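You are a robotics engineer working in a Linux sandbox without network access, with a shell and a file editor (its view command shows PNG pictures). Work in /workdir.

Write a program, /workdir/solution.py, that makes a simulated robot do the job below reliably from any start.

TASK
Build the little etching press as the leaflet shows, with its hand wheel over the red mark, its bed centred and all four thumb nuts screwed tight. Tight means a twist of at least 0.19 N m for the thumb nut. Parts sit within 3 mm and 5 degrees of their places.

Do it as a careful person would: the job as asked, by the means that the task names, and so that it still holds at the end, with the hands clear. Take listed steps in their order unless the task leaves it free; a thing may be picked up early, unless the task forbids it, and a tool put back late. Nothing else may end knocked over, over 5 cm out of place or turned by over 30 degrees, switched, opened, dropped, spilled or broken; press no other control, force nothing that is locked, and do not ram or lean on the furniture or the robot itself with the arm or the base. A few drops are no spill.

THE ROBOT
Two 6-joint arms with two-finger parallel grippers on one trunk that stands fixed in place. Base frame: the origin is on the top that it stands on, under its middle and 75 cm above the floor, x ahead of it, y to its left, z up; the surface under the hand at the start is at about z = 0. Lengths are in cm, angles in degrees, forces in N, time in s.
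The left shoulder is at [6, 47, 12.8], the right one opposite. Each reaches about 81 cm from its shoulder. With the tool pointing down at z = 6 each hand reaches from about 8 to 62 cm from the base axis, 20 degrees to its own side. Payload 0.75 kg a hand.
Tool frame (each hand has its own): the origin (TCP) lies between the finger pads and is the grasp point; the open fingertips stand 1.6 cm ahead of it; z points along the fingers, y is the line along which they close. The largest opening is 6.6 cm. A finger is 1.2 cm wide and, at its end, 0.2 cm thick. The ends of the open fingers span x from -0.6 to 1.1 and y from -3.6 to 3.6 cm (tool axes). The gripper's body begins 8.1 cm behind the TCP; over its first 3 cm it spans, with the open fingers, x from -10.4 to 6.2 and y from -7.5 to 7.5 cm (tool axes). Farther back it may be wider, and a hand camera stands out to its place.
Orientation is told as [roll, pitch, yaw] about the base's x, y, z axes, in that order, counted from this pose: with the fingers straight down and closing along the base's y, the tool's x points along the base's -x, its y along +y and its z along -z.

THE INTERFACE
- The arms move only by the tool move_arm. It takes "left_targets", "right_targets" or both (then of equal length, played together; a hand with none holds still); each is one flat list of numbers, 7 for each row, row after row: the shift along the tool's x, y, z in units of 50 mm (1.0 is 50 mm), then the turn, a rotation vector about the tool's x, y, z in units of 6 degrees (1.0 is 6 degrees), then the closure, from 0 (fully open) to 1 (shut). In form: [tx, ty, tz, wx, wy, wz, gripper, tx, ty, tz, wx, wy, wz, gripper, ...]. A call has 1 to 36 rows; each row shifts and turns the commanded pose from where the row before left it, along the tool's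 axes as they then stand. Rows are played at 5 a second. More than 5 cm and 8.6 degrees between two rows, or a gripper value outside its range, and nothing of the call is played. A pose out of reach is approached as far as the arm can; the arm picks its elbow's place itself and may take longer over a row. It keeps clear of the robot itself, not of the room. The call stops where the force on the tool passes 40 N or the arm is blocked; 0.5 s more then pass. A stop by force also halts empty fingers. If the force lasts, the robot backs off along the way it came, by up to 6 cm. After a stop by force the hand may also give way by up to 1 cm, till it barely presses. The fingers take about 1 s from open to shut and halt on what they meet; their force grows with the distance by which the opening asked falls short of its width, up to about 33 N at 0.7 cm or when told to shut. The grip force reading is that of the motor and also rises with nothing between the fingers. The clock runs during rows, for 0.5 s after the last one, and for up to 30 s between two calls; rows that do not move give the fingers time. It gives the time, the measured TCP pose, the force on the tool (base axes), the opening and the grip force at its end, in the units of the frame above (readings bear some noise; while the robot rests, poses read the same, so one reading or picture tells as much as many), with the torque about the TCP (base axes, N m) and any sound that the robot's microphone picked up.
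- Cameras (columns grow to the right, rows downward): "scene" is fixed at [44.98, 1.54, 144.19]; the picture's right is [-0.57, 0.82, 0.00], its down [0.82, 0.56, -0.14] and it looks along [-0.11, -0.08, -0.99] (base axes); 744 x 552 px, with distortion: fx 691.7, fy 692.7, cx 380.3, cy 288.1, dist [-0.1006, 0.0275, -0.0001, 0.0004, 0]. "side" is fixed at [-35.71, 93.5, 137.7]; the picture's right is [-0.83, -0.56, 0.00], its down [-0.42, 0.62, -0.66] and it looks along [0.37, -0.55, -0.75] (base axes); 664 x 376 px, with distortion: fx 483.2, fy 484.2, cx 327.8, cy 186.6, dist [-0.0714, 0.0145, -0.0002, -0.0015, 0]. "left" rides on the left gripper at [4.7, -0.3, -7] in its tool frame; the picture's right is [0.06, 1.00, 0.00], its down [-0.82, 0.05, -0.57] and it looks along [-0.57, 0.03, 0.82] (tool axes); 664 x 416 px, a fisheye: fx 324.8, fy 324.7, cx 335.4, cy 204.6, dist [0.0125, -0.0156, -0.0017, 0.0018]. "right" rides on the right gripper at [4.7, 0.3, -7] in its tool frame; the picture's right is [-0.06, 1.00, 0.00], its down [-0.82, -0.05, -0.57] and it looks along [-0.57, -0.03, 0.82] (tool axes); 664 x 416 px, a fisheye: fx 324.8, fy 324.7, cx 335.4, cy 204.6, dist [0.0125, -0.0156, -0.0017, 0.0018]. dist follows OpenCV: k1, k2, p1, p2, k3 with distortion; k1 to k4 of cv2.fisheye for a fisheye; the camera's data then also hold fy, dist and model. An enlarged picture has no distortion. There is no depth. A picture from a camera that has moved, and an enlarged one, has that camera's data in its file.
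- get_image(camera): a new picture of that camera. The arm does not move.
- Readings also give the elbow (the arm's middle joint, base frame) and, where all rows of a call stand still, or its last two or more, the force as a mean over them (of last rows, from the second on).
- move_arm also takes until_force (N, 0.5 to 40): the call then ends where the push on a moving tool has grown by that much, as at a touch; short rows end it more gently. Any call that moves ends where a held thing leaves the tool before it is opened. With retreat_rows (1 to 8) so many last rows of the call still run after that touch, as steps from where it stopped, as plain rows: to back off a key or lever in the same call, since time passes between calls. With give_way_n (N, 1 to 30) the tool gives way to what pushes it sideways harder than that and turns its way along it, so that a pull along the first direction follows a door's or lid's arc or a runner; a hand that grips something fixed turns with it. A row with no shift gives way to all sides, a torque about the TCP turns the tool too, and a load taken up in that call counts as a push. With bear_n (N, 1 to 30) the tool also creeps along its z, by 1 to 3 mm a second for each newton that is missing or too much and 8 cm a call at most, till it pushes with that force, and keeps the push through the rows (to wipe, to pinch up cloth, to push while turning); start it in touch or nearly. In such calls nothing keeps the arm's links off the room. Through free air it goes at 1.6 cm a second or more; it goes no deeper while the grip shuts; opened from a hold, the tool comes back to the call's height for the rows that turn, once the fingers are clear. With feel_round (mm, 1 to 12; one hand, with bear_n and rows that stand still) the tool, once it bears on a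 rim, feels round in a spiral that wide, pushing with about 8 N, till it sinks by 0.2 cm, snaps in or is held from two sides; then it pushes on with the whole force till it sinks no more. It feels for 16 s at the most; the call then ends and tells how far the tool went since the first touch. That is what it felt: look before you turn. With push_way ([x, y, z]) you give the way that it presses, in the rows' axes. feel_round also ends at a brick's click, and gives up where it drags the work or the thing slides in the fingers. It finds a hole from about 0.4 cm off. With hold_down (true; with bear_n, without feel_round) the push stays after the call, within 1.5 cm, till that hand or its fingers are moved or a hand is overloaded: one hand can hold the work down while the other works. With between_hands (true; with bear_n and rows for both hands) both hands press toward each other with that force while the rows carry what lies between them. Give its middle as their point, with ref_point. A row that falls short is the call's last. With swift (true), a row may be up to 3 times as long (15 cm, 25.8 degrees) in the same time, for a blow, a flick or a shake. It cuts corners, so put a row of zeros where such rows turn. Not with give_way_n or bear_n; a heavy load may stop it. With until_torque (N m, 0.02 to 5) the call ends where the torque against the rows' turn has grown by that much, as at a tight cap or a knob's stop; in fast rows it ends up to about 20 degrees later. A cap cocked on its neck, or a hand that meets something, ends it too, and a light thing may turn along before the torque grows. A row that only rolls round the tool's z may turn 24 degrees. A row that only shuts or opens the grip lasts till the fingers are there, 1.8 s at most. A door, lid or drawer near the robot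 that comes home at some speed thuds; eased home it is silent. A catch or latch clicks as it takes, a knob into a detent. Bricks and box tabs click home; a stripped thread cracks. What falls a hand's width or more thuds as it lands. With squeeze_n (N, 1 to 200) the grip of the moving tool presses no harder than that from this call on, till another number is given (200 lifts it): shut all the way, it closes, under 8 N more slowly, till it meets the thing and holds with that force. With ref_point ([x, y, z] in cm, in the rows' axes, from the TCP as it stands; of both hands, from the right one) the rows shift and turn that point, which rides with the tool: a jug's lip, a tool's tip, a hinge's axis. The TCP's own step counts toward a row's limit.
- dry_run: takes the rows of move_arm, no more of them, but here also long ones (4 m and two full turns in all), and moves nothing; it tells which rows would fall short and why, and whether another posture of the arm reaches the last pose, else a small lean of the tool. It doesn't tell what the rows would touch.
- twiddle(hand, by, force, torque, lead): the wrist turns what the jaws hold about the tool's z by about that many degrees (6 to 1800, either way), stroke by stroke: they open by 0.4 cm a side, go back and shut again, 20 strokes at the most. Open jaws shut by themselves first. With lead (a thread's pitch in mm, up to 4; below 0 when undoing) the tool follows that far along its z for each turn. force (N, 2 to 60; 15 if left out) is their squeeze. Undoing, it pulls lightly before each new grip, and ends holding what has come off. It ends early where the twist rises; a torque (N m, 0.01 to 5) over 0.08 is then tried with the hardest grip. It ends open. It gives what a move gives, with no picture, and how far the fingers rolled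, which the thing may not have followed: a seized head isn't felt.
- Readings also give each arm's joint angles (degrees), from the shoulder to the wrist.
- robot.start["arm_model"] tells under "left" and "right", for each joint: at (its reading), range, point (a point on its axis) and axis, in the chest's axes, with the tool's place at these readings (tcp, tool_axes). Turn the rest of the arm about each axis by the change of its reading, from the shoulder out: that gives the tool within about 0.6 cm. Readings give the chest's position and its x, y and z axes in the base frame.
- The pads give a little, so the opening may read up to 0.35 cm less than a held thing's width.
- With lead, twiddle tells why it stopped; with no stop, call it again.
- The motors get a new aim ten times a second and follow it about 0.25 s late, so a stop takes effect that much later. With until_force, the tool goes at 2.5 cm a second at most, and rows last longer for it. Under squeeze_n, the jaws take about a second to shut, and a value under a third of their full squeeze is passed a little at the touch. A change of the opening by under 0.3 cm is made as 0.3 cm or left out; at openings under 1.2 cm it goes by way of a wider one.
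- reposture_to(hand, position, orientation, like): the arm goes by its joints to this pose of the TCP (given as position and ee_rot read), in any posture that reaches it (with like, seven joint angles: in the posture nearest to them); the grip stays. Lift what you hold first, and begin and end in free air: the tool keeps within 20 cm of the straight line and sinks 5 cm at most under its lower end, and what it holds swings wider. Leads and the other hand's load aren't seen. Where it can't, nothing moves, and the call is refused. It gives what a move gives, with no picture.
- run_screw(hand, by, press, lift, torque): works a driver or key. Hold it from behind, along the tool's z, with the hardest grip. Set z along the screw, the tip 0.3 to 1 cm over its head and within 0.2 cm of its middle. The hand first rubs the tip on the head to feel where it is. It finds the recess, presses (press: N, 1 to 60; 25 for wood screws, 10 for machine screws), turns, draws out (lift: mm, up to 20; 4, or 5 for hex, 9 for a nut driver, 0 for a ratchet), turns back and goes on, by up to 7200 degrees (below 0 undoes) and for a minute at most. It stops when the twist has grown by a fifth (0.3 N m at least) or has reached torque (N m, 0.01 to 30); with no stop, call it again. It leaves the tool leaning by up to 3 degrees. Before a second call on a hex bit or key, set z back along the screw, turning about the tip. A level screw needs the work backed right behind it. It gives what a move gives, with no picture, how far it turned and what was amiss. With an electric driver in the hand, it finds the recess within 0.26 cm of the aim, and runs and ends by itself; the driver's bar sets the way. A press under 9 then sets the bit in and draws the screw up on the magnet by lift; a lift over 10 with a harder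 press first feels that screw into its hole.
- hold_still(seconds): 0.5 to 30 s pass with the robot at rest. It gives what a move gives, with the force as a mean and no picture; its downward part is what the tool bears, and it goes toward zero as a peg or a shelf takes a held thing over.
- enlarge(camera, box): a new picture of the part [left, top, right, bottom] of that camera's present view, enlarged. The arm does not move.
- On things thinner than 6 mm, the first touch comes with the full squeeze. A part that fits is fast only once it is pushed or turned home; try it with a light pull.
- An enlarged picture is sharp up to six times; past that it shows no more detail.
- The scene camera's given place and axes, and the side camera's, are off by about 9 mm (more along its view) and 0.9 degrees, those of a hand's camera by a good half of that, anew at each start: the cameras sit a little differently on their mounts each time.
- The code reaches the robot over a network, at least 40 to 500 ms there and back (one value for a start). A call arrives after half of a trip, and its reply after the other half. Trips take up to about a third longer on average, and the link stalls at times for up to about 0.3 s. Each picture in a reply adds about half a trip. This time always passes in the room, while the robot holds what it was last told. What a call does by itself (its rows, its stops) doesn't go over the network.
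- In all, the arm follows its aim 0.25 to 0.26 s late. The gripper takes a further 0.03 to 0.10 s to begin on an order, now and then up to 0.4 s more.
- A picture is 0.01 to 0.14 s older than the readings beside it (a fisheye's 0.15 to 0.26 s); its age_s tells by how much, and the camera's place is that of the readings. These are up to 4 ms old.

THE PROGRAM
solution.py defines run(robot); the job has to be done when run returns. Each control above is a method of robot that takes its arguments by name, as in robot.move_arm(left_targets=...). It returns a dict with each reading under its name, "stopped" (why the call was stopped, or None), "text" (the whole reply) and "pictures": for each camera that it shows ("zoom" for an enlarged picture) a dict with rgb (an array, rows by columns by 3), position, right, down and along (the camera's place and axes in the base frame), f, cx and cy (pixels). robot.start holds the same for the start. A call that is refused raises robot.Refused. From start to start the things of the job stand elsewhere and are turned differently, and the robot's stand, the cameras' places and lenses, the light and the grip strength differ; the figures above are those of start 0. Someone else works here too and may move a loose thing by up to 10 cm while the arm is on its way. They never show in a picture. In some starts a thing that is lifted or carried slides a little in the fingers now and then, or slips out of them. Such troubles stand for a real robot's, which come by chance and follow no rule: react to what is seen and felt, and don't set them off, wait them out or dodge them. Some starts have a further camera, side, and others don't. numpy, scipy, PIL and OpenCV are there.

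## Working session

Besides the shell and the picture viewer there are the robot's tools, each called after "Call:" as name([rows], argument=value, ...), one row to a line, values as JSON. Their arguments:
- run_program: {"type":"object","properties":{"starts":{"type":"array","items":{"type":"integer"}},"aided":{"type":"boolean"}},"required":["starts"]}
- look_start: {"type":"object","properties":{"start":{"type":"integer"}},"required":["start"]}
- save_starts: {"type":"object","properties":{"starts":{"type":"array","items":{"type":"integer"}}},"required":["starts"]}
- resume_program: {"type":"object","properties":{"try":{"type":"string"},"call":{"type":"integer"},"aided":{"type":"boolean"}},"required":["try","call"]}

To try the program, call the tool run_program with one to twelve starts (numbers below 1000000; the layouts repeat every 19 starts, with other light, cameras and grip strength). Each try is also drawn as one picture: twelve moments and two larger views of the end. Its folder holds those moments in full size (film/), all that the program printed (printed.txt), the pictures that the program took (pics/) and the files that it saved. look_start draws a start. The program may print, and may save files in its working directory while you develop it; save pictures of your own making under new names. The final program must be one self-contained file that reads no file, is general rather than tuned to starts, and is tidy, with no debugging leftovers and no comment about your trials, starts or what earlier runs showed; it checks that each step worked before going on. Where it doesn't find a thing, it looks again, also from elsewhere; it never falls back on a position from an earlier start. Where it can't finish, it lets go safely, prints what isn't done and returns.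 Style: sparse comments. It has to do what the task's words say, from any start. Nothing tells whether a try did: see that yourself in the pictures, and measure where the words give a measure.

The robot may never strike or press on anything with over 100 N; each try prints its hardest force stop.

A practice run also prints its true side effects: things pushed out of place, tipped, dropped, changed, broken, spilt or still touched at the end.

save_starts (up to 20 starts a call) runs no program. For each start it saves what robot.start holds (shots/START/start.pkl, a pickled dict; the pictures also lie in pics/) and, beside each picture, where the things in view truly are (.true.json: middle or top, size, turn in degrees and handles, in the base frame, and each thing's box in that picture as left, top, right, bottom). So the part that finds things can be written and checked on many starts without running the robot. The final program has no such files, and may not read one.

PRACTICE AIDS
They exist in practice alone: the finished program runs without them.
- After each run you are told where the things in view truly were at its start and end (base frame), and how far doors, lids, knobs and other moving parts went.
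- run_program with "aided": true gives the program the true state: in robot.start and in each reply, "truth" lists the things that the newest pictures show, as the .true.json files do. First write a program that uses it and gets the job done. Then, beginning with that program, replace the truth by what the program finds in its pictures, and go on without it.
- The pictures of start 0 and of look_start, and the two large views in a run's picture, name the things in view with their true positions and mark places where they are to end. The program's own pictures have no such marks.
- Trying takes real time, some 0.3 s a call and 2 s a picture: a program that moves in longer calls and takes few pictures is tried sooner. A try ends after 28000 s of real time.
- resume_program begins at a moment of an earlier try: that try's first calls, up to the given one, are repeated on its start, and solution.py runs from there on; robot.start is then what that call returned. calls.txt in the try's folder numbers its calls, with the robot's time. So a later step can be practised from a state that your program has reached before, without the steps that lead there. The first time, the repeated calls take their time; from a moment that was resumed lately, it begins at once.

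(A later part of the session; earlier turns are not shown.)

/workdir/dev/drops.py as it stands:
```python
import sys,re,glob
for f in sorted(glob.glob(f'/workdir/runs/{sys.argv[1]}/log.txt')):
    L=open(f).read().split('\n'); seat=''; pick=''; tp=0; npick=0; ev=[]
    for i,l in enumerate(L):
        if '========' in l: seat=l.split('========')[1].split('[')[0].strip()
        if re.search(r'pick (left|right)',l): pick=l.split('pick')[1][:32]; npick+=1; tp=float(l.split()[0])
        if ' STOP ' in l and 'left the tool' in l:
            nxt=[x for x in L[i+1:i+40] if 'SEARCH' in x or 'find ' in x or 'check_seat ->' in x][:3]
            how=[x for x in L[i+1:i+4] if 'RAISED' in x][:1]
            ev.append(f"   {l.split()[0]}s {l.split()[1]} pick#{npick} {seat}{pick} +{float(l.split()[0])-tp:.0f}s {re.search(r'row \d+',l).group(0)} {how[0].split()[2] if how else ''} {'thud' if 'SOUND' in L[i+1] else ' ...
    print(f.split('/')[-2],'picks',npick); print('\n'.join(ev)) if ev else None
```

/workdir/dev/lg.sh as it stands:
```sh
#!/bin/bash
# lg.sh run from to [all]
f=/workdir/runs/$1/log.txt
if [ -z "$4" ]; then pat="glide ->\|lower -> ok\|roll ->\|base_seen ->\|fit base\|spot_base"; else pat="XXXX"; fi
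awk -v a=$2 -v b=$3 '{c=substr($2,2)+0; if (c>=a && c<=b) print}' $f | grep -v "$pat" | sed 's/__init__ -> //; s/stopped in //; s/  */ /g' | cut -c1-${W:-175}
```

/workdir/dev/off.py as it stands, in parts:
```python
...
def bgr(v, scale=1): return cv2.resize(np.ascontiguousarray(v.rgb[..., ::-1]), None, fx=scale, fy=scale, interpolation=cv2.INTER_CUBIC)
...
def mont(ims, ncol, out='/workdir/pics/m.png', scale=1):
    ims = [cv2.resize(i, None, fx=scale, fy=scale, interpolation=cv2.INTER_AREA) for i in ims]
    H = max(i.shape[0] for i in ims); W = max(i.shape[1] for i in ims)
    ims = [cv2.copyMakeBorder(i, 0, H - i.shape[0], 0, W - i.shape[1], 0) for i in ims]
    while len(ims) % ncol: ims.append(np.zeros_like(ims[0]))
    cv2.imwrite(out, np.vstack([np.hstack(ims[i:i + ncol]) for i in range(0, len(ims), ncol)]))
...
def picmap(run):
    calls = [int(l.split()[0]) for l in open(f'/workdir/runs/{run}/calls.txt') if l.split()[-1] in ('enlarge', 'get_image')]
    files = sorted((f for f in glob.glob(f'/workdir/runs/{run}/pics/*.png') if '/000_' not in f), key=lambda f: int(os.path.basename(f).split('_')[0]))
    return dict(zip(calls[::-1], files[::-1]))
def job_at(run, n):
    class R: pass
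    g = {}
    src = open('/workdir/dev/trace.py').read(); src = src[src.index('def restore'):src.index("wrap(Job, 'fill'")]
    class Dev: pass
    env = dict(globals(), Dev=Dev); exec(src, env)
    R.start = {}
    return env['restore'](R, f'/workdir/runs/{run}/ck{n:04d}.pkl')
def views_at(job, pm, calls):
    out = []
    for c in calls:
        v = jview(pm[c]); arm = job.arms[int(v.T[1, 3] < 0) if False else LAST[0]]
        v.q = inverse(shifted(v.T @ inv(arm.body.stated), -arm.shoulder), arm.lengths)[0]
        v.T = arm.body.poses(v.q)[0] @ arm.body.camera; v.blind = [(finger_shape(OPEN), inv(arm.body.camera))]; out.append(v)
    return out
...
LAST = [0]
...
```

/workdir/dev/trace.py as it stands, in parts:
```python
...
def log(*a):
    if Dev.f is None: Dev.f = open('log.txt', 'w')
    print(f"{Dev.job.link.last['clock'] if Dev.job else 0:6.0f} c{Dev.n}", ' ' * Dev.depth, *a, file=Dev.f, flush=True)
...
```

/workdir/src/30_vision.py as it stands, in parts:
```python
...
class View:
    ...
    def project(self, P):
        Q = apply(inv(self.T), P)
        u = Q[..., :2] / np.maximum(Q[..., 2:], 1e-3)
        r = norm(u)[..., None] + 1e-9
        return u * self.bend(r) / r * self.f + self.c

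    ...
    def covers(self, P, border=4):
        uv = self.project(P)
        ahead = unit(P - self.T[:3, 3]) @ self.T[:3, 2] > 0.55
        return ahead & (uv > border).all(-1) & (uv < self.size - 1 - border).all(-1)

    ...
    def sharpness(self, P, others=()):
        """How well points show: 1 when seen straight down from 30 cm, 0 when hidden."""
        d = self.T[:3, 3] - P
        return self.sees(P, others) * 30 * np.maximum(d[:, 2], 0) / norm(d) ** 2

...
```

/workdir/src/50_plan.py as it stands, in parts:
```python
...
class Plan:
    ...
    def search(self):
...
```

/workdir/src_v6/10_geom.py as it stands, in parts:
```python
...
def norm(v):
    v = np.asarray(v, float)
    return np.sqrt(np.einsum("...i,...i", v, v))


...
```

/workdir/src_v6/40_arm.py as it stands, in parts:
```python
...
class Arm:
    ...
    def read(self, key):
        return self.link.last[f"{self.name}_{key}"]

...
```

```bash
cd /workdir; grep -h " STOP " runs/023_start*/log.txt | grep -v "torque grew\|left the tool\|robot's body" | cut -c1-220; n=$(grep " STOP " runs/023_start85/log.txt | grep -v "torque grew\|left the tool" | head -1 | awk '{print substr($2,2)}'); W=200 bash dev/lg.sh 023_start85 $((n-22)) $((n+25)) all | grep -v "fit " | head -50; python3 dev/drops.py '023*' | cut -c1-200
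```

```text
  1774 c966     STOP move_arm stopped in row 1 (right hand): the force on the tool passed its limit at 42 N (the readings are from after the stop); the commanded pose is now the me []
 1740 c944 roll -> 3 True j6 -69.4 w 2.21 F [-0.2, 0.1, 3.3] [0.1, -0.03, 0.25]
 1742 c945 roll -> 3 True j6 -66.6 w 2.21 F [-0.6, 0.5, 2.2] [0.08, -0.1, 0.3]
 1743 c946 roll -> 3 True j6 -63.6 w 2.21 F [-1.3, 0.9, 4.1] [0.07, -0.07, 0.32]
 1744 c947 roll -> 3 True j6 -60.7 w 2.21 F [-2.4, 1.3, 0.7] [0.04, -0.08, 0.39]
 1745 c948 anchor -> () F [-0.7, -0.3, -0.4] [0.17, -0.12, 0.08]
 1748 c950 roll -> -90 True j6 -150.5 w 3.81 F [0.9, -0.7, -0.1] [-0.05, -0.02, -0.02]
 1750 c953 base_seen -> [ 0. 0.02 0.03 0.06 0.02 -0.09]
 1750 c953 measure -> thumb nut [-3. 4.99 -0.02] yaw 11
 1750 c953 back_off BACK left
 1752 c954 anchor -> () F [-0.7, 0.8, -0.1] [-0.03, -0.04, -0.05]
 1754 c955 fill ======== thumb nut [ 3. -5. 10.05] cpu272 MB309
 1754 c955 plan 1.3 right (33.9,-43.9,0.9) l0 e117 r0.00 o4.0 | right (36.6,-6.6,12.1) l0 e48 r0.10 o3.3
 1765 c961 recognise -> True [ 33.87 -43.88 0.86] yaw17 tilt0.0
 1765 c961 plan 0.9 right (33.9,-43.9,0.9) l0 e117 r0.00 o4.0 | right (36.6,-6.6,12.1) l0 e48 r0.10 o3.3
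 1765 c961 pick right (33.9,-43.9,0.9) l0 e117 r0.00 o4.0
 1770 c963 glide -> z3.81 miss [-0.12 0.12 -0.26 0.15 0.38 0.14] F[0.7 0.2 0.8]
 1770 c963 lower -> ok
 1772 c964 glide -> z1.96 miss [-0.13 -0.05 -0.42 0.01 0.1 0.13] F[-5.2 -1.4 21.3]
 1772 c964 lower -> ok
 1773 c965 glide -> z1.96 miss [-0.16 -0.07 -0.41 -0.03 0.24 -0.37] F[-6.4 -0.3 31.3]
 1774 c966 STOP move_arm row 1 (right hand): the force on the tool passed its limit at 42 N (the readings are from after the stop); the commanded pose is now the me []
 1774 c966 glide RAISED Stopped('row 1 (right hand): the force on the tool passed its limit at 42 N (the readings are from after the stop); the commanded pose is now the measured one')
 1774 c966 pick RAISED Stopped('row 1 (right hand): the force on the tool passed its limit at 42 N (the readings are from after the stop); the commanded pose is now the measured one')
 1774 c966 back_off BACK right
 1776 c967 anchor -> () F [-1.5, 0.2, -1.0] [-0.01, -0.04, -0.05]
 1779 c968 plan 1.3 right (33.9,-43.9,0.9) l0 e117 r0.00 o4.0 | right (36.6,-6.6,12.1) l0 e48 r0.10 o3.3
 1784 c973 recognise -> True [ 33.89 -43.92 0.85] yaw17 tilt0.0
 1784 c973 plan 0.9 right (33.9,-43.9,0.9) l0 e117 r0.00 o4.0 | right (36.6,-6.6,12.1) l0 e48 r0.10 o3.3
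 1784 c973 pick right (33.9,-43.9,0.9) l0 e117 r0.00 o4.0
 1790 c975 glide -> z3.80 miss [-0.06 0.04 0.02 -0.03 0.15 -0.25] F[0.2 0.8 1.2]
 1790 c975 lower -> ok
 1791 c976 glide -> z1.95 miss [-0.13 0.02 -0.03 0.2 0.28 0.83] F[ 0.4 -0.3 1.4]
 1791 c976 lower -> ok
 1795 c978 glide -> z7.45 miss [-0.06 -0.14 0.04 0.1 -0.03 0.2 ] F[-0.1 0. -2.8]
 1795 c978 pick -> ok w2.21
 1795 c978 plan 0.8 right (36.6,-6.6,12.1) l0 e49 r0.10 o3.3
 1802 c982 inspect -> True held [0.33 0.01 1.02] w2.21
 1802 c982 base_seen -> [ 0.01 -0.01 -0.02 -0.04 -0.04 -0.01]
 1802 c982 plan 0.6 right (36.6,-6.6,12.1) l1 e49 r0.10 o3.3
 1802 c982 insert right (36.6,-6.6,12.1) l1 e49 r0.10 o3.3
 1804 c983 glide -> z14.57 miss [-0.24 -0.16 -0.5 -0.39 0.37 -0.06] F[3.6 4.8 0.8]
 1804 c983 lower -> CAUGHT
 1805 c984 glide -> z14.57 miss [ 0.05 0.01 0.05 -0.39 0.38 -0.37] F[3.5 4.6 0. ]
 1807 c985 glide -> z13.14 miss [ 0. -0.01 -0.01 0.13 0.01 0.32] F[-0.1 1.5 1.3]
 1807 c985 lower -> ok
 1807 c985 release 
 1810 c987 glide -> z15.64 miss [-0.06 -0.02 -0.12 0.08 0.06 0.23] F[ 0.4 0. -1.6]
 1810 c987 insert -> in
 1810 c987 check_seat 
 1810 c987 sides SIDES
023_start39 picks 26
023_start54 picks 13
   605s c361 pick#10 sleeve right (45.6,-10.2,1.5) l0 e45 r +11s row 6 glide  -> search SEARCH  [45.63 -9.98 0. ] ; find  next 0.36 | 0.45 [ 45.57 -10.01 1.5 ] yaw0 tilt0.0
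023_start63 picks 26
023_start76 picks 24
023_start78 picks 23
023_start81 picks 25
   613s c345 pick#9 sleeve right (20.3,-15.4,0.7) l0 e103  +10s row 6 glide  -> search SEARCH  [ 20.19 -15.36 0. ] ; find  next 0.68 | 0.71 [ 20.25 -15.43 0.7 ] yaw-0 tilt0.0
023_start85 picks 24
023_start88 picks 23
023_start89 picks 21
023_start91 picks 25
   819s c502 pick#14 bearing block left (22.2,21.2,2.3) l4 e108 r0 +12s row 6 glide  -> search SEARCH  [22.4 20.91 0. ] ; find  next 0.36 | 0.60 [22.1 21.37 2.28] yaw0 tilt0.0
```

```bash
cd /workdir; python3 - <<'E'
import cv2,numpy as np,glob
def crop(f,x,y,r=14):
    im=cv2.imread(f)[::-1,::-1]; i,j=int((x+6)/.16),int((y+64)/.16); n=int(r/.16)
    im=cv2.copyMakeBorder(im,n,n,n,n,0)[i:i+2*n,j:j+2*n][::-1,::-1]; return cv2.resize(im,(416,416))
a=[crop('runs/023_start54/chart0473.jpg',15,-50)]
b=cv2.imread('runs/023_start54/v0466_recognise.jpg')[:416]
cv2.imwrite('pics/m.png',np.hstack(a+[b]))
E
grep -h "glide ->" runs/02[13]*/log.txt | python3 -c "
import sys,re,numpy as np
F=[];M=[]
for l in sys.stdin:
    m=re.search(r'miss \[([^\]]*)\] F\[([^\]]*)\]',l); M.append([float(x) for x in m[1].split()]);F.append([float(x) for x in m[2].split()])
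F=np.array(F);M=np.array(M);print(len(F))
for lo,hi in ((-.1,9),(-.2,-.1),(-.3,-.2),(-.4,-.3),(-.5,-.4),(-.7,-.5),(-9,-.7)):
    k=(M[:,2]>lo)&(M[:,2]<=hi); print(lo,hi,k.sum(),np.percentile(F[k,2],[1,50,90,99,100]).round(1))
"; grep -B3 -h "F\[[-0-9. ]* [1-9][0-9]\.[0-9]*\]" runs/023*/log.txt | grep "glide\|pick\|insert" | cut -c1-120 | head -40
```

```text
7106
-0.1 9 5035 [-4.1  0.   1.6  4.4 14.6]
-0.2 -0.1 1050 [-3.7 -0.1  1.9  8.  11.9]
-0.3 -0.2 445 [-3.6 -0.4  1.7  5.   8.5]
-0.4 -0.3 178 [-3.7  0.2  1.8 10.9 11.9]
-0.5 -0.4 96 [-3.2  0.3  1.4 21.8 31.3]
-0.7 -0.5 57 [-2.8  0.1  5.1 13.3 13.9]
-9 -0.7 245 [-1.7 12.7 14.9 16.6 19.7]
   343 c179    glide -> z13.02 miss [-0.12  0.1   0.23 -0.41 -0.   -0.13] F[-3.2  7.9 -3. ]
   344 c180    glide -> z12.79 miss [-0.02  0.02 -0.07  0.17  0.12  0.27] F[ 4.9 -6.9  0.3]
   345 c181     glide -> z11.54 miss [-0.01  0.08 -1.01  0.77  0.34 -0.01] F[ 0.5 -0.5 12.5]
   719 c427     glide -> z12.99 miss [ 0.01 -0.05  0.05 -0.02  0.29 -0.16] F[-0.2 -1.   2.3]
   721 c428     glide -> z10.99 miss [-0.03 -0.07 -0.94 -1.01 -0.02 -0.03] F[-2.1 -3.5 14.3]
   870 c523    glide -> z14.87 miss [ 0.06  0.02  0.12  0.22 -0.05 -0.15] F[-0.6 -0.9 -0.9]
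   871 c524     glide -> z13.52 miss [-0.02 -0.07 -0.26  0.22  0.05 -0.15] F[-0.9 -0.4  1.4]
   873 c525     glide -> z11.52 miss [-0.03 -0.12 -1.07 -0.56  0.47  0.12] F[-4.  -3.6 16.3]
   290 c150    glide -> z14.93 miss [ 0.04  0.05 -0.04 -0.12  0.16 -0.05] F[-2.5 -2.7 -1.7]
   291 c151     glide -> z13.58 miss [-0.01 -0.03  0.13  0.38 -0.24 -0.26] F[-0.4 -0.6  0.4]
   293 c152     glide -> z11.58 miss [-0.07 -0.06 -0.96 -0.33  0.35  0.21] F[-0.8 -0.7 14.5]
   744 c351    glide -> z14.47 miss [ 0.06 -0.05  0.12  0.17 -0.25 -0.36] F[-3.6 -5.  -1.4]
   746 c352     glide -> z13.12 miss [-0.03  0.02 -0.12 -0.15  0.2   0.37] F[3.4 5.  1.5]
   748 c353     glide -> z11.12 miss [-0.08  0.07 -0.97 -0.43  0.28 -0.1 ] F[-2.  -2.3 12.8]
   844 c401     glide -> z12.70 miss [-0.03 -0.11  0.09  0.13  0.01  0.09] F[-0.7 -0.8  1.8]
   847 c402     glide -> z10.70 miss [-0.04 -0.11 -1.03 -0.28  0.85 -0.09] F[-5.9 -2.1 12.7]
  1016 c485    glide -> z14.98 miss [ 0.02 -0.   -0.03  0.04 -0.01 -0.1 ] F[2.3 5.1 0. ]
  1018 c486     glide -> z13.63 miss [-0.04  0.13  0.14 -0.16  0.1  -0.07] F[0.8 3.5 1.1]
  1020 c487     glide -> z11.63 miss [-0.1   0.03 -1.03 -0.06  0.09 -0.06] F[-0.1 -2.4 12.9]
  1021 c488    glide -> z13.26 miss [-0.11 -0.1  -0.09 -0.07  0.07  0.33] F[-0.2 -2.2 -3.3]
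  1022 c489    glide -> z13.35 miss [ 0.02  0.12  0.07  0.14 -0.01 -0.07] F[3.7 5.2 0.2]
  1023 c490    glide -> z13.35 miss [ 0.01 -0.05  0.1   0.24 -0.02 -0.18] F[-3.4 -4.2 -1.8]
  1025 c491     glide -> z11.63 miss [ 0.08 -0.06 -0.89 -0.65  0.5  -0.24] F[-1.1 -2.1 14.5]
  1350 c662   insert right (30.9,-6.3,12.1) l0 e60 r0.10 o3.3
  1353 c663     glide -> z14.88 miss [-0.01 -0.04 -0.2  -0.02  0.01 -0.  ] F[2.6 3.6 0.7]
  1356 c664     glide -> z13.45 miss [ 0.14  0.1  -1.09 -0.87  0.6   0.23] F[-0.2 -2.2 15.2]
   723 c405     glide -> z14.35 miss [-0.22  0.04 -0.31  0.09  0.17  0.2 ] F[3.1 3.5 1.1]
   724 c406    glide -> z14.35 miss [ 0.06 -0.05 -0.02 -0.01  0.14  0.06] F[ 3.2  3.6 -0.1]
   726 c407     glide -> z13.00 miss [ 0.09 -0.41 -0.97 -1.57  0.02 -0.22] F[-0.4 -1.7 12.7]
   743 c417    glide -> z14.12 miss [-0.01  0.05  0.07  0.19 -0.07 -0.27] F[ 1.5  4.8 -0.3]
   745 c418     glide -> z12.77 miss [ 0.09  0.01  0.1   0.16  0.12 -0.28] F[0.5 1.1 1.3]
   746 c419     glide -> z10.77 miss [ 0.04 -0.08 -1.05 -0.58  0.68 -0.04] F[-5.5 -5.  11.2]
  1046 c611    glide -> z14.43 miss [-0.02 -0.07 -0.09  0.05 -0.13 -0.05] F[-2.5 -2.6 -0.3]
  1048 c612     glide -> z13.08 miss [ 0.07 -0.03  0.03  0.24  0.05 -0.28] F[1.2 0.2 1.6]
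  1049 c613     glide -> z11.45 miss [ 0.04 -0.03 -0.6  -0.18  0.14 -0.18] F[-0.5 -1.3 12.9]
  1494 c928   insert right (36.2,-12.1,12.1) l0 e65 r0.10 o3.3
  1496 c929     glide -> z14.59 miss [ 0.05 -0.03 -0.11 -0.16  0.03 -0.06] F[ 3.6  3.7 -1.3]
  1498 c930     glide -> z13.16 miss [ 0.15 -0.06 -1.07 -0.86  0.39 -0.06] F[-3.2 -3.  16.1]
   612 c300    glide -> z14.33 miss [ 0.03  0.05  0.04  0.02  0.02 -0.12] F[-1.3 -3.3 -1.1]
   614 c301     glide -> z12.98 miss [ 0.04 -0.07 -0.01  0.04 -0.3  -0.07] F[ 0.8 -0.6  0.8]
```

View /workdir/pics/m.png

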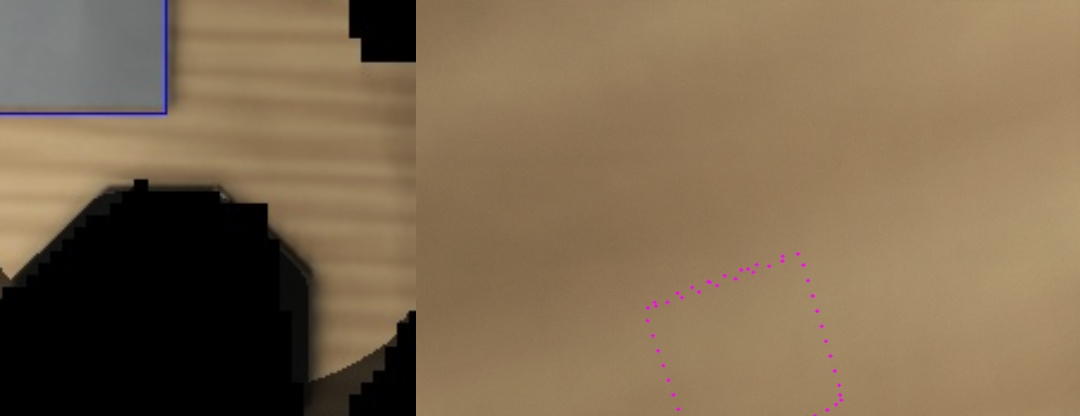

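```bash
cd /workdir; cat > /tmp/a.py <<'E'
exec(open('/workdir/dev/off.py').read())
run='023_start54'; pm=picmap(run); job=job_at(run,473); P=np.array([15,-50.9,.7]); out=[]
cs=[c for c in sorted(pm) if 460<c<=590 and 'right' in pm[c]]; LAST[0]=1
V=views_at(job,pm,cs); sc=[(v.sharpness(P[None])[0]*v.f[0]/325,c,v) for c,v in zip(cs,V)]
sc=[(v.covers(P[None],20)[0]*v.f[0]/norm(v.T[:3,3]-P),c,v) for c,v in zip(cs,V)]
for s,c,v in sorted(sc,key=lambda e:-e[0])[:4]:
    u=v.project(P); r=int(s*5); im=bgr(v); im=(255*(im/255.)**.7).astype(np.uint8); im=cv2.copyMakeBorder(im,r,r,r,r,0)[int(u[1]):int(u[1])+2*r,int(u[0]):int(u[0])+2*r]; out.append(cv2.resize(im,(350,350),interpolation=cv2.INTER_CUBIC)); print(c,s,v.T[:3,3])
mont(out,4)
E
python3 /tmp/a.py; grep -h "recognise -> False" runs/0[12]*/log.txt | grep -v DOUBT | wc -l;  for f in runs/02[0-3]*/log.txt; do grep -A8 "refind\|recognise -> False" $f | grep -A7 "recognise -> False [^D]" | grep -m1 -B3 "note " | grep "recognise\|note" | tr '\n' ' ' | sed 's/  */ /g' | cut -c1-200 | sed "s|^|${f:5:11} |"; echo; done | grep -v "^$"
```

```text
482 13.060370228528022 [ 20.61 -56.25  24.33]
477 11.741770161283625 [ 22.74 -38.6   24.24]
473 11.644418742803618 [ 26.73 -57.88  25.03]
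508 10.194321623730103 [ 29.86 -54.35  28.67]
24
022_start57  434 c246 recognise -> False [ 29.21 -17.24 2.51] yaw89 tilt0.4 446 c253 note lower roller STRAY [ 4.7 -1.4 1.5] t90 
022_start59  1151 c701 recognise -> False [10.12 9.01 0.9 ] yaw-31 tilt89.9 TRUE [-0.1 -0.2 -0. ] t90 1172 c709 note bearing block STRAY [10. 8.8 0.9] t90 
022_start61  712 c323 recognise -> False [18.74 1.26 3.21] yaw161 tilt11.6 TRUE [ 0.3 -0.1 -0.5] t95 732 c331 note lower roller STRAY [19. 1.1 2.7] t95 
022_start63  3151 c1431 recognise -> False [ 41. -35.37 1.61] yaw180 tilt91.2 3164 c1438 note sleeve STRAY [ 6.7 -35.4 0.7] t0 
022_start70  760 c409 recognise -> False [ 18.08 -45.16 0.69] yaw0 tilt0.0 775 c416 note sleeve STRAY [ 9.2 -40.9 0.7] t0 
023_start54  784 c466 recognise -> False [ 20.44 -51.58 0.68] yaw-0 tilt0.0 796 c473 note sleeve STRAY [ 15. -50.9 0.7] t0 
023_start78  357 c160 recognise -> False [27.63 24.11 2.26] yaw161 tilt0.0 373 c167 note bearing block STRAY [28.7 17.4 2.3] t0 
```

View /workdir/pics/m.png

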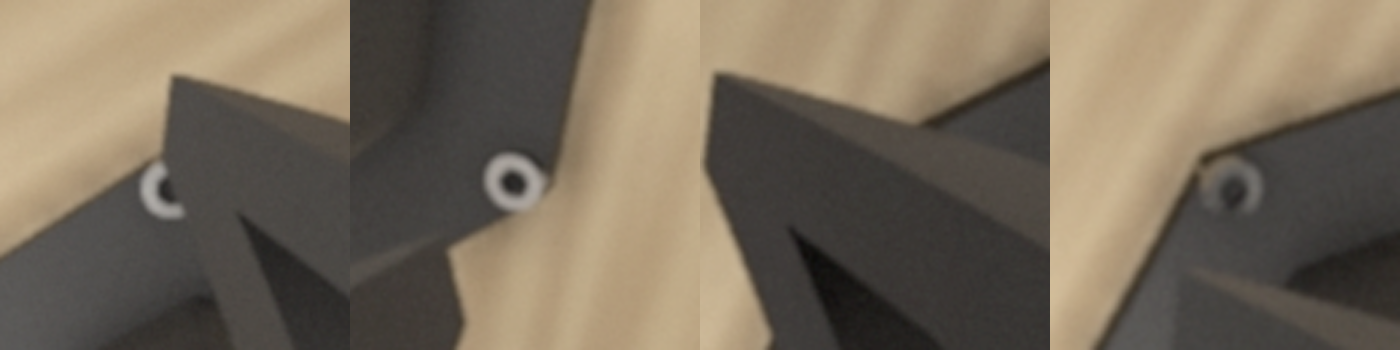

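```bash
cd /workdir; cat > dev/moved.py <<'E'
import sys,re,glob,numpy as np
for f in sorted(glob.glob(f'/workdir/runs/{sys.argv[1]}/log.txt')):
    L=open(f).read().split('\n'); seat=''; plan=None; dirty=False
    for i,l in enumerate(L):
        if '========' in l: seat=l.split('========')[1].split('[')[0].strip(); 
        if 'left the tool' in l or 'CHAOS' in l: dirty=seat
        m=re.search(r'plan \S+ (left|right) \(([^)]*)\)',l)
        if m: plan=np.array(m[2].split(','),float)
        m=re.search(r'(refind|recognise) -> (True |False )?\[([^\]]*)\]',l)
        if m and plan is not None:
            p=np.array(m[3].split(),float); d=np.linalg.norm((p-plan)[:2])
            srch=m[2]=='False ' or (m[1]=='refind' and any('SEARCH' in x for x in L[max(i-8,0):i]) and not any('pick' in x or 'plan' in x for x in L[max(i-4,0):i]))
            if (1.0<d<12 or srch) and dirty!=seat:
                nxt=[x for x in L[i-4:i+8] if ' find ' in x or 'STRAY' in x][:1]
                print(f.split('/')[-2],l.split()[0],seat,plan,p.round(1),'SEARCH'*srch,re.sub(r'\s+',' ',nxt[0])[10:110] if nxt else '')
E
python3 dev/moved.py '01[4-8]*'; python3 dev/moved.py '02*'
```

```text
017_start1 410 lower roller [12.  -3.   1.4] [12.  -3.   1.4] SEARCH find lower roller next 0.38
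017_start1 481 lower roller [11.9 -3.   1.1] [12.  -3.   1.1] SEARCH find lower roller next 0.27
017_start1 509 lower roller [12.  -3.1  1.8] [12.  -3.1  1.8] SEARCH find lower roller next 0.31
017_start1 538 lower roller [12.9 -2.4  1.5] [12.9 -2.4  1.5] SEARCH find lower roller next 0.22
017_start1 649 lower roller [32.3 -6.4  3.5] [32.3 -6.4  3.5] SEARCH find lower roller next 0.19
017_start13 918 bridge bar [28.   3.4 10.9] [28.   3.4 10.9] SEARCH find bridge bar next 0.37 | 0.34 [ 53.48 -25.18 0.5 ] yaw142 tilt0.0
017_start13 1100 bridge bar [ 18.  -14.7   1.3] [ 17.7 -13.    1.7]   find bridge bar next 0.31 | 0.35 [17.71 9.78 1.71] yaw90 tilt90.2
017_start13 1128 bridge bar [ 17.7 -13.    1.7] [ 17.7 -13.    1.7] SEARCH  find bridge bar next 0.31 | 0.35 [17.71 9.78 1.71] yaw90 tilt90.2
017_start13 1371 bridge bar [17.5 11.7  1.7] [17.6 11.7  1.7] SEARCH  find bridge bar next 0.47 | 0.47 [31.42 7.53 1.3 ] yaw0 tilt0.5
017_start17 207 bearing block [26.9 21.6  2.3] [26.9 21.6  2.3] SEARCH find bearing block next 0.58 | 0.66 [34.26 20.77 2.3 ] yaw1 tilt0.0
017_start17 1016 sleeve [ 50.9 -29.4   0.7] [ 50.9 -29.4   0.7] SEARCH find sleeve next 0.63
017_start17 1089 sleeve [ 19.8 -38.2   0.7] [ 19.8 -38.2   0.7] SEARCH  find sleeve next 0.40 | 0.36 [ 19.82 -38.75 0.95] yaw88 tilt88.0
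017_start17 1117 sleeve [30.2 24.6  1.5] [30.2 24.6  1.5] SEARCH  find sleeve next 0.65 | 0.58 [ 50.88 -29.29 0.71] yaw-0 tilt0.0
017_start17 1144 sleeve [ 50.9 -29.3   0.7] [ 50.9 -29.3   0.7] SEARCH  find sleeve next 0.86 | 0.49 [53.82 14.86 0.8 ] yaw-151 tilt90.0
017_start17 1224 sleeve [53.8 14.9  0.8] [53.8 14.9  0.8] SEARCH  find sleeve next 0.44 | 0.36 [53.52 13.93 0.8 ] yaw-161 tilt90.0
017_start17 1243 sleeve [53.5 13.9  0.8] [53.5 13.9  0.8] SEARCH  find sleeve next 0.45 | 0.40 [53.63 13.94 0.92] yaw-92 tilt91.6
017_start17 1264 sleeve [53.6 13.9  0.9] [53.6 13.9  0.9] SEARCH  find sleeve next 0.70 | 0.36 [48.85 53.8 0.81] yaw142 tilt90.0
017_start17 1324 sleeve [48.8 53.8  0.8] [48.8 53.8  0.8] SEARCH  find sleeve next 0.42 | 0.33 [48.46 34.05 1.59] yaw-0 tilt89.6
017_start17 1345 sleeve [48.5 34.   1.6] [48.5 34.   1.6] SEARCH  find sleeve next 0.38 | 0.32 [16.41 51.8 0.7 ] yaw0 tilt0.0
017_start2 235 bearing block [27.6 24.1  2.3] [27.6 24.1  2.3] SEARCH find bearing block next 0.39 | 0.73 [29.9 16.71 2.29] yaw154 tilt0.0
017_start4 635 bed [ 19.5 -21.5   1.3] [ 19.5 -21.4   1.3] SEARCH find bed next 0.64 | 0.64 [ 10.22 -18.57 -0.2 ] yaw8 tilt11.5
017_start6 418 lower roller [52.  -2.7  2. ] [52.  -2.7  2. ] SEARCH find lower roller next 0.23 | 0.32 [ 52.01 -13.31 1.8 ] yaw-0 tilt0.0
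017_start6 481 lower roller [ 52.  -13.3   1.8] [ 52.  -13.3   1.8] SEARCH find lower roller next 0.44
017_start6 512 lower roller [52.   1.7  1.9] [52.   1.7  1.9] SEARCH find lower roller next 0.36 | 0.42 [52.06 -0.07 1.78] yaw0 tilt0.4
017_start6 537 lower roller [52.1 -0.1  1.8] [52.1 -0.1  1.8] SEARCH find lower roller next 0.33 | 0.31 [22.74 14.59 2.84] yaw0 tilt0.8
017_start6 561 lower roller [22.7 14.6  2.8] [22.7 14.6  2.8] SEARCH find lower roller next 0.36
017_start6 584 lower roller [52.2 12.9  1.5] [52.2 12.9  1.5] SEARCH find lower roller next 0.35
017_start6 603 lower roller [30.1 31.8  2.4] [30.1 31.8  2.4] SEARCH find lower roller next 0.30
017_start6 621 lower roller [54.5 19.9  1.5] [54.5 19.8  1.5] SEARCH find lower roller next 0.41 | 0.38 [51.94 5.13 2.01] yaw-0 tilt1.3
017_start9 325 lower roller [33.6 -1.6  3.6] [33.6 -1.6  3.6] SEARCH find lower roller next 0.21
018_start0 531 sleeve [ 19.5 -11.9   0.7] [ 19.6 -11.9   0.7] SEARCH find sleeve next 0.75 | 0.65 [16.69 -5.12 0.7 ] yaw0 tilt0.0
018_start1 510 lower roller [12.  -3.   1.5] [12.  -3.   1.5] SEARCH find lower roller next 0.36
018_start13 825 lower roller [46.5  6.6  1.5] [46.5  6.6  1.5] SEARCH find lower roller next 0.41 | 0.33 [45.66 -3.57 2.6 ] yaw0 tilt0.0
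018_start13 1008 lower roller [45.8  6.1  2.6] [46.9  5.9  3.2]  
018_start13 1087 lower roller [46.9  5.9  3.2] [46.9  5.9  3.2] SEARCH  find lower roller next 0.33 | 0.32 [46.42 -2.13 1.7 ] yaw-0 tilt1.1
018_start13 1104 lower roller [46.4 -3.7  1.6] [47.2 -1.1  1.5]  
018_start13 3877 lower roller [46.1 -5.5  2.1] [46.1 -5.5  2. ] SEARCH 6 find lower roller next 0.33
018_start13 3890 lower roller [ 56.  -18.9   1.5] [ 55.6 -17.6   1.5]  1 find lower roller next 0.25
018_start17 592 sleeve [ 19.9 -38.1   0.7] [ 19.9 -38.1   0.7] SEARCH find sleeve next 0.48 | 0.41 [ 49.71 -29.48 1.81] yaw99 tilt88.6
018_start17 665 sleeve [ 50.9 -29.2   0.8] [ 50.9 -29.2   0.8] SEARCH find sleeve next 0.55
018_start17 682 sleeve [ 49.7 -29.5   1.8] [ 50.9 -29.3   0.8]  
018_start17 1019 sleeve [53.7 14.1  0.8] [53.8 10.4  1. ]   find sleeve next 0.77 | 0.32 [40.85 33.98 1.5 ] yaw0 tilt0.0
018_start17 1543 sleeve [ 35.6 -11.2   7. ] [ 35.6 -11.2   7. ] SEARCH  find sleeve next 0.29
018_start17 1747 sleeve [53.6 14.2  0.8] [54.6 13.3  0.8]   find sleeve next 0.72
018_start17 2255 sleeve [23.3 -7.3  2.8] [23.4 -7.3  2.8] SEARCH 5 find sleeve next 0.55 | 0.36 [ 38.04 -46.52 1.6 ] yaw-38 tilt90.0
018_start17 3395 sleeve [21.7 26.6  1.6] [ 21.6 -13.9   1.6] SEARCH 4 find sleeve next 0.77 | 0.46 [ 51.31 -12.12 0.81] yaw-179 tilt90.0
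018_start17 4473 sleeve [54.9 14.2  0.8] [56.2 11.7  0.7]  2 find sleeve next 0.90
018_start17 4542 sleeve [56.2 11.7  0.7] [56.2 11.7  0.7] SEARCH 2 find sleeve next 0.90
018_start17 4830 sleeve [21.7 26.3  1.6] [21.7 26.3  1.6] SEARCH 0 find sleeve next 0.73 | 0.32 [35.13 35.25 0.8 ] yaw47 tilt90.0
018_start17 5788 sleeve [56.  14.4  0.8] [59.2 14.5  0.8]  9 find sleeve next 0.39
018_start17 6042 sleeve [56.  14.4  0.8] [62.  13.8  0.8]  4 find sleeve next 0.55
018_start17 6246 sleeve [56.1 15.9  0.8] [56.2 15.8  0.8] SEARCH 9 find sleeve next 0.57 | 0.45 [55.93 14.35 0.8 ] yaw-30 tilt90.0
018_start17 6258 sleeve [55.9 14.4  0.8] [59.  14.5  0.7]  8 find sleeve next 0.62 | 0.36 [55.92 14.43 0.8 ] yaw-0 tilt90.0
018_start17 6563 sleeve [55.9 14.4  0.8] [ 24.8 -14.7   1.6] SEARCH 5 find sleeve next 0.50 | 0.39 [37.54 7.28 1.59] yaw-39 tilt90.0
018_start17 6584 sleeve [55.9 14.4  0.8] [55.9 10.7  1.1]  9 find sleeve next 0.63
018_start17 6886 sleeve [ 21.9 -14.9   1.6] [ 21.9 -14.9   1.6] SEARCH 8 find sleeve next 0.50
018_start17 7122 sleeve [ 21.9 -14.9   1.6] [ 26.1 -16.    1.6]  6 find sleeve next 0.42
018_start17 7148 sleeve [55.9 14.4  0.8] [56.  11.3  0.7]  3 find sleeve next 0.65 | 0.45 [55.97 14.34 0.8 ] yaw-13 tilt90.0
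018_start17 7172 sleeve [56.  11.3  0.7] [56.  11.3  0.7] SEARCH 3 find sleeve next 0.65 | 0.45 [55.97 14.34 0.8 ] yaw-13 tilt90.0
018_start17 7187 sleeve [56.  14.3  0.8] [58.8 14.6  0.7]  1 find sleeve next 0.72 | 0.40 [ 22.28 -19.32 1.6 ] yaw-0 tilt90.0
018_start17 7307 sleeve [56.  14.3  0.8] [ 32.  -15.4   1.8] SEARCH 9 find sleeve next 0.42
018_start17 7382 sleeve [56.  14.3  0.8] [58.8 14.6  0.7] SEARCH 7 find sleeve next 0.66
018_start17 7402 sleeve [56.  14.3  0.8] [55.9 11.4  0.8]  9 find sleeve next 0.88
018_start17 8083 sleeve [-1.  -7.3  0.8] [-7.8 -5.5  0.7]  6 find sleeve next 0.49 | 0.50 [0.79 9.22 0.8 ] yaw-115 tilt90.0
018_start17 8107 sleeve [-7.8 -5.5  0.7] [-7.8 -5.5  0.7] SEARCH 6 find sleeve next 0.49 | 0.50 [0.79 9.22 0.8 ] yaw-115 tilt90.0
018_start17 8175 sleeve [0.8 9.2 0.8] [0.8 9.2 0.8] SEARCH 6 find sleeve next 0.40 | 0.35 [21.63 32.38 1.6 ] yaw-87 tilt90.0
018_start17 8805 sleeve [35.  34.   1.6] [34.7 30.7  1.6]  
018_start3 634 lower roller [50.8  2.8  1.5] [51.2  0.1  1.5]  
018_start3 646 lower roller [51.1  0.1  1.5] [51.2  1.2  1.5]  
018_start5 499 sleeve [ 20.2 -15.4   0.7] [ 20.2 -15.4   0.7] SEARCH find sleeve next 0.89 | 0.69 [17.96 -6.57 0.7 ] yaw0 tilt0.0
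018_start6 256 bearing block [14.  -0.1  1.5] [14.  -0.1  1.5] SEARCH find bearing block next 0.44 | 0.53 [16.71 5.08 1.45] yaw161 tilt0.6
018_start6 941 sleeve [55.4 23.6  0.8] [55.4 23.6  0.8] SEARCH find sleeve next 0.46 | 0.46 [55.36 23.06 0.8 ] yaw171 tilt90.0
018_start6 1547 sleeve [23.2 -7.8  1.6] [23.2 -7.8  1.6] SEARCH  find sleeve next 0.76 | 0.34 [ 23.67 -17.95 1.6 ] yaw60 tilt90.0
018_start6 2167 sleeve [ 23.6 -16.3   1.6] [44.8  4.7  1.6] SEARCH 4 find sleeve next 0.51 | 0.41 [56.46 23.5 0.8 ] yaw79 tilt90.0
018_start6 2198 sleeve [ 23.6 -16.3   1.6] [48.6  9.7  1.6] SEARCH 6 find sleeve next 0.98 | 0.51 [19.99 -7.56 0.68] yaw-0 tilt1.0
018_start6 2231 sleeve [20.  -7.6  0.7] [20.  -7.6  0.7] SEARCH 0 find sleeve next 0.58 | 0.59 [ 6.79 -35.47 0.7 ] yaw-0 tilt0.0
018_start9 223 bearing block [19.1  8.6  1.5] [19.1  8.6  1.5] SEARCH find bearing block next 0.50 | 0.72 [13.92 6.46 1.5 ] yaw99 tilt3.3
020_start22 243 bearing block [29.7 25.2  2.3] [29.7 25.2  2.3] SEARCH find bearing block next 0.76 | 0.63 [24.44 20.9 2.29] yaw126 tilt0.0
020_start36 721 sleeve [53.6 14.   0.8] [53.6 14.   0.8] SEARCH find sleeve next 0.46 | 0.52 [54.84 14.55 0.8 ] yaw-179 tilt90.0
020_start36 742 sleeve [54.8 14.6  0.8] [54.8 14.6  0.8] SEARCH find sleeve next 0.50 | 0.40 [54.85 14.55 0.8 ] yaw-97 tilt90.0
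020_start36 760 sleeve [54.9 14.5  0.8] [54.8 14.6  0.8] SEARCH find sleeve next 0.32 | 0.46 [55.9 14.77 0.8 ] yaw177 tilt90.0
020_start36 975 sleeve [55.9 14.8  0.8] [59.3 53.9  0.8] SEARCH find sleeve next 0.34 | 0.32 [53.56 54.18 0.8 ] yaw171 tilt90.0
020_start36 1037 sleeve [55.9 14.8  0.8] [ 34.  -15.    1.7] SEARCH find sleeve next 0.58
020_start44 633 sleeve [  6.8 -35.3   0.7] [  6.8 -35.3   0.7] SEARCH find sleeve next 0.36 | 0.56 [ 0.51 -28.45 0.7 ] yaw0 tilt0.0
020_start7 665 bed [ 27.7 -15.7   1.4] [ 31.4 -15.7   1.4]  
020_start7 670 bed [ 31.4 -15.7   1.4] [ 33.2 -15.6   1.4]  
020_start8 466 thin roller [14.   0.   0.8] [14.   0.   0.8] SEARCH find thin roller next 0.00 | 0.32 [19.55 6.14 2. ] yaw140 tilt0.0
021_start11 587 thin roller [14.  -0.   0.8] [14.  -0.   0.8] SEARCH find thin roller next 0.00 | 0.42 [10.16 2.82 1.19] yaw54 tilt0.0
021_start39 203 bearing block [47.3 21.2  2.3] [47.3 21.2  2.3] SEARCH find sleeve next 0.66 | 0.69 [ 24.61 -40.58 1.49] yaw0 tilt0.0 | 0.68 [17.77 -8.88 0.69] yaw0 tilt0.
021_start42 684 sleeve [17.4 -1.8  0.7] [17.4 -1.8  0.7] SEARCH find sleeve next 0.46 | 0.65 [14.91 3.88 0.7 ] yaw0 tilt0.0 | 0.36 [20.56 5.75 1.6 ] yaw-86 tilt90.0
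022_start63 2002 sleeve [ 41.2 -35.2   1.6] [ 40.  -35.    1.6]   note sleeve STRAY [ 6.7 -35.4 0.7] t0
022_start63 2218 sleeve [ 41.  -35.5   1.6] [ 40.  -34.9   1.6]  3 note sleeve STRAY [ 6.7 -35.4 0.7] t0
022_start63 3151 sleeve [ 41.  -35.5   1.6] [ 41.  -35.4   1.6] SEARCH 8 note sleeve STRAY [ 6.7 -35.4 0.7] t0
022_start69 1072 bed [ 33.1 -16.    1.4] [ 33.  -14.6   1.4]  
022_start73 228 bearing block [24.9 14.6  2.3] [26.6 12.2  2.3]  
023_start78 357 bearing block [27.6 24.1  2.3] [27.6 24.1  2.3] SEARCH note bearing block STRAY [28.7 17.4 2.3] t0
```

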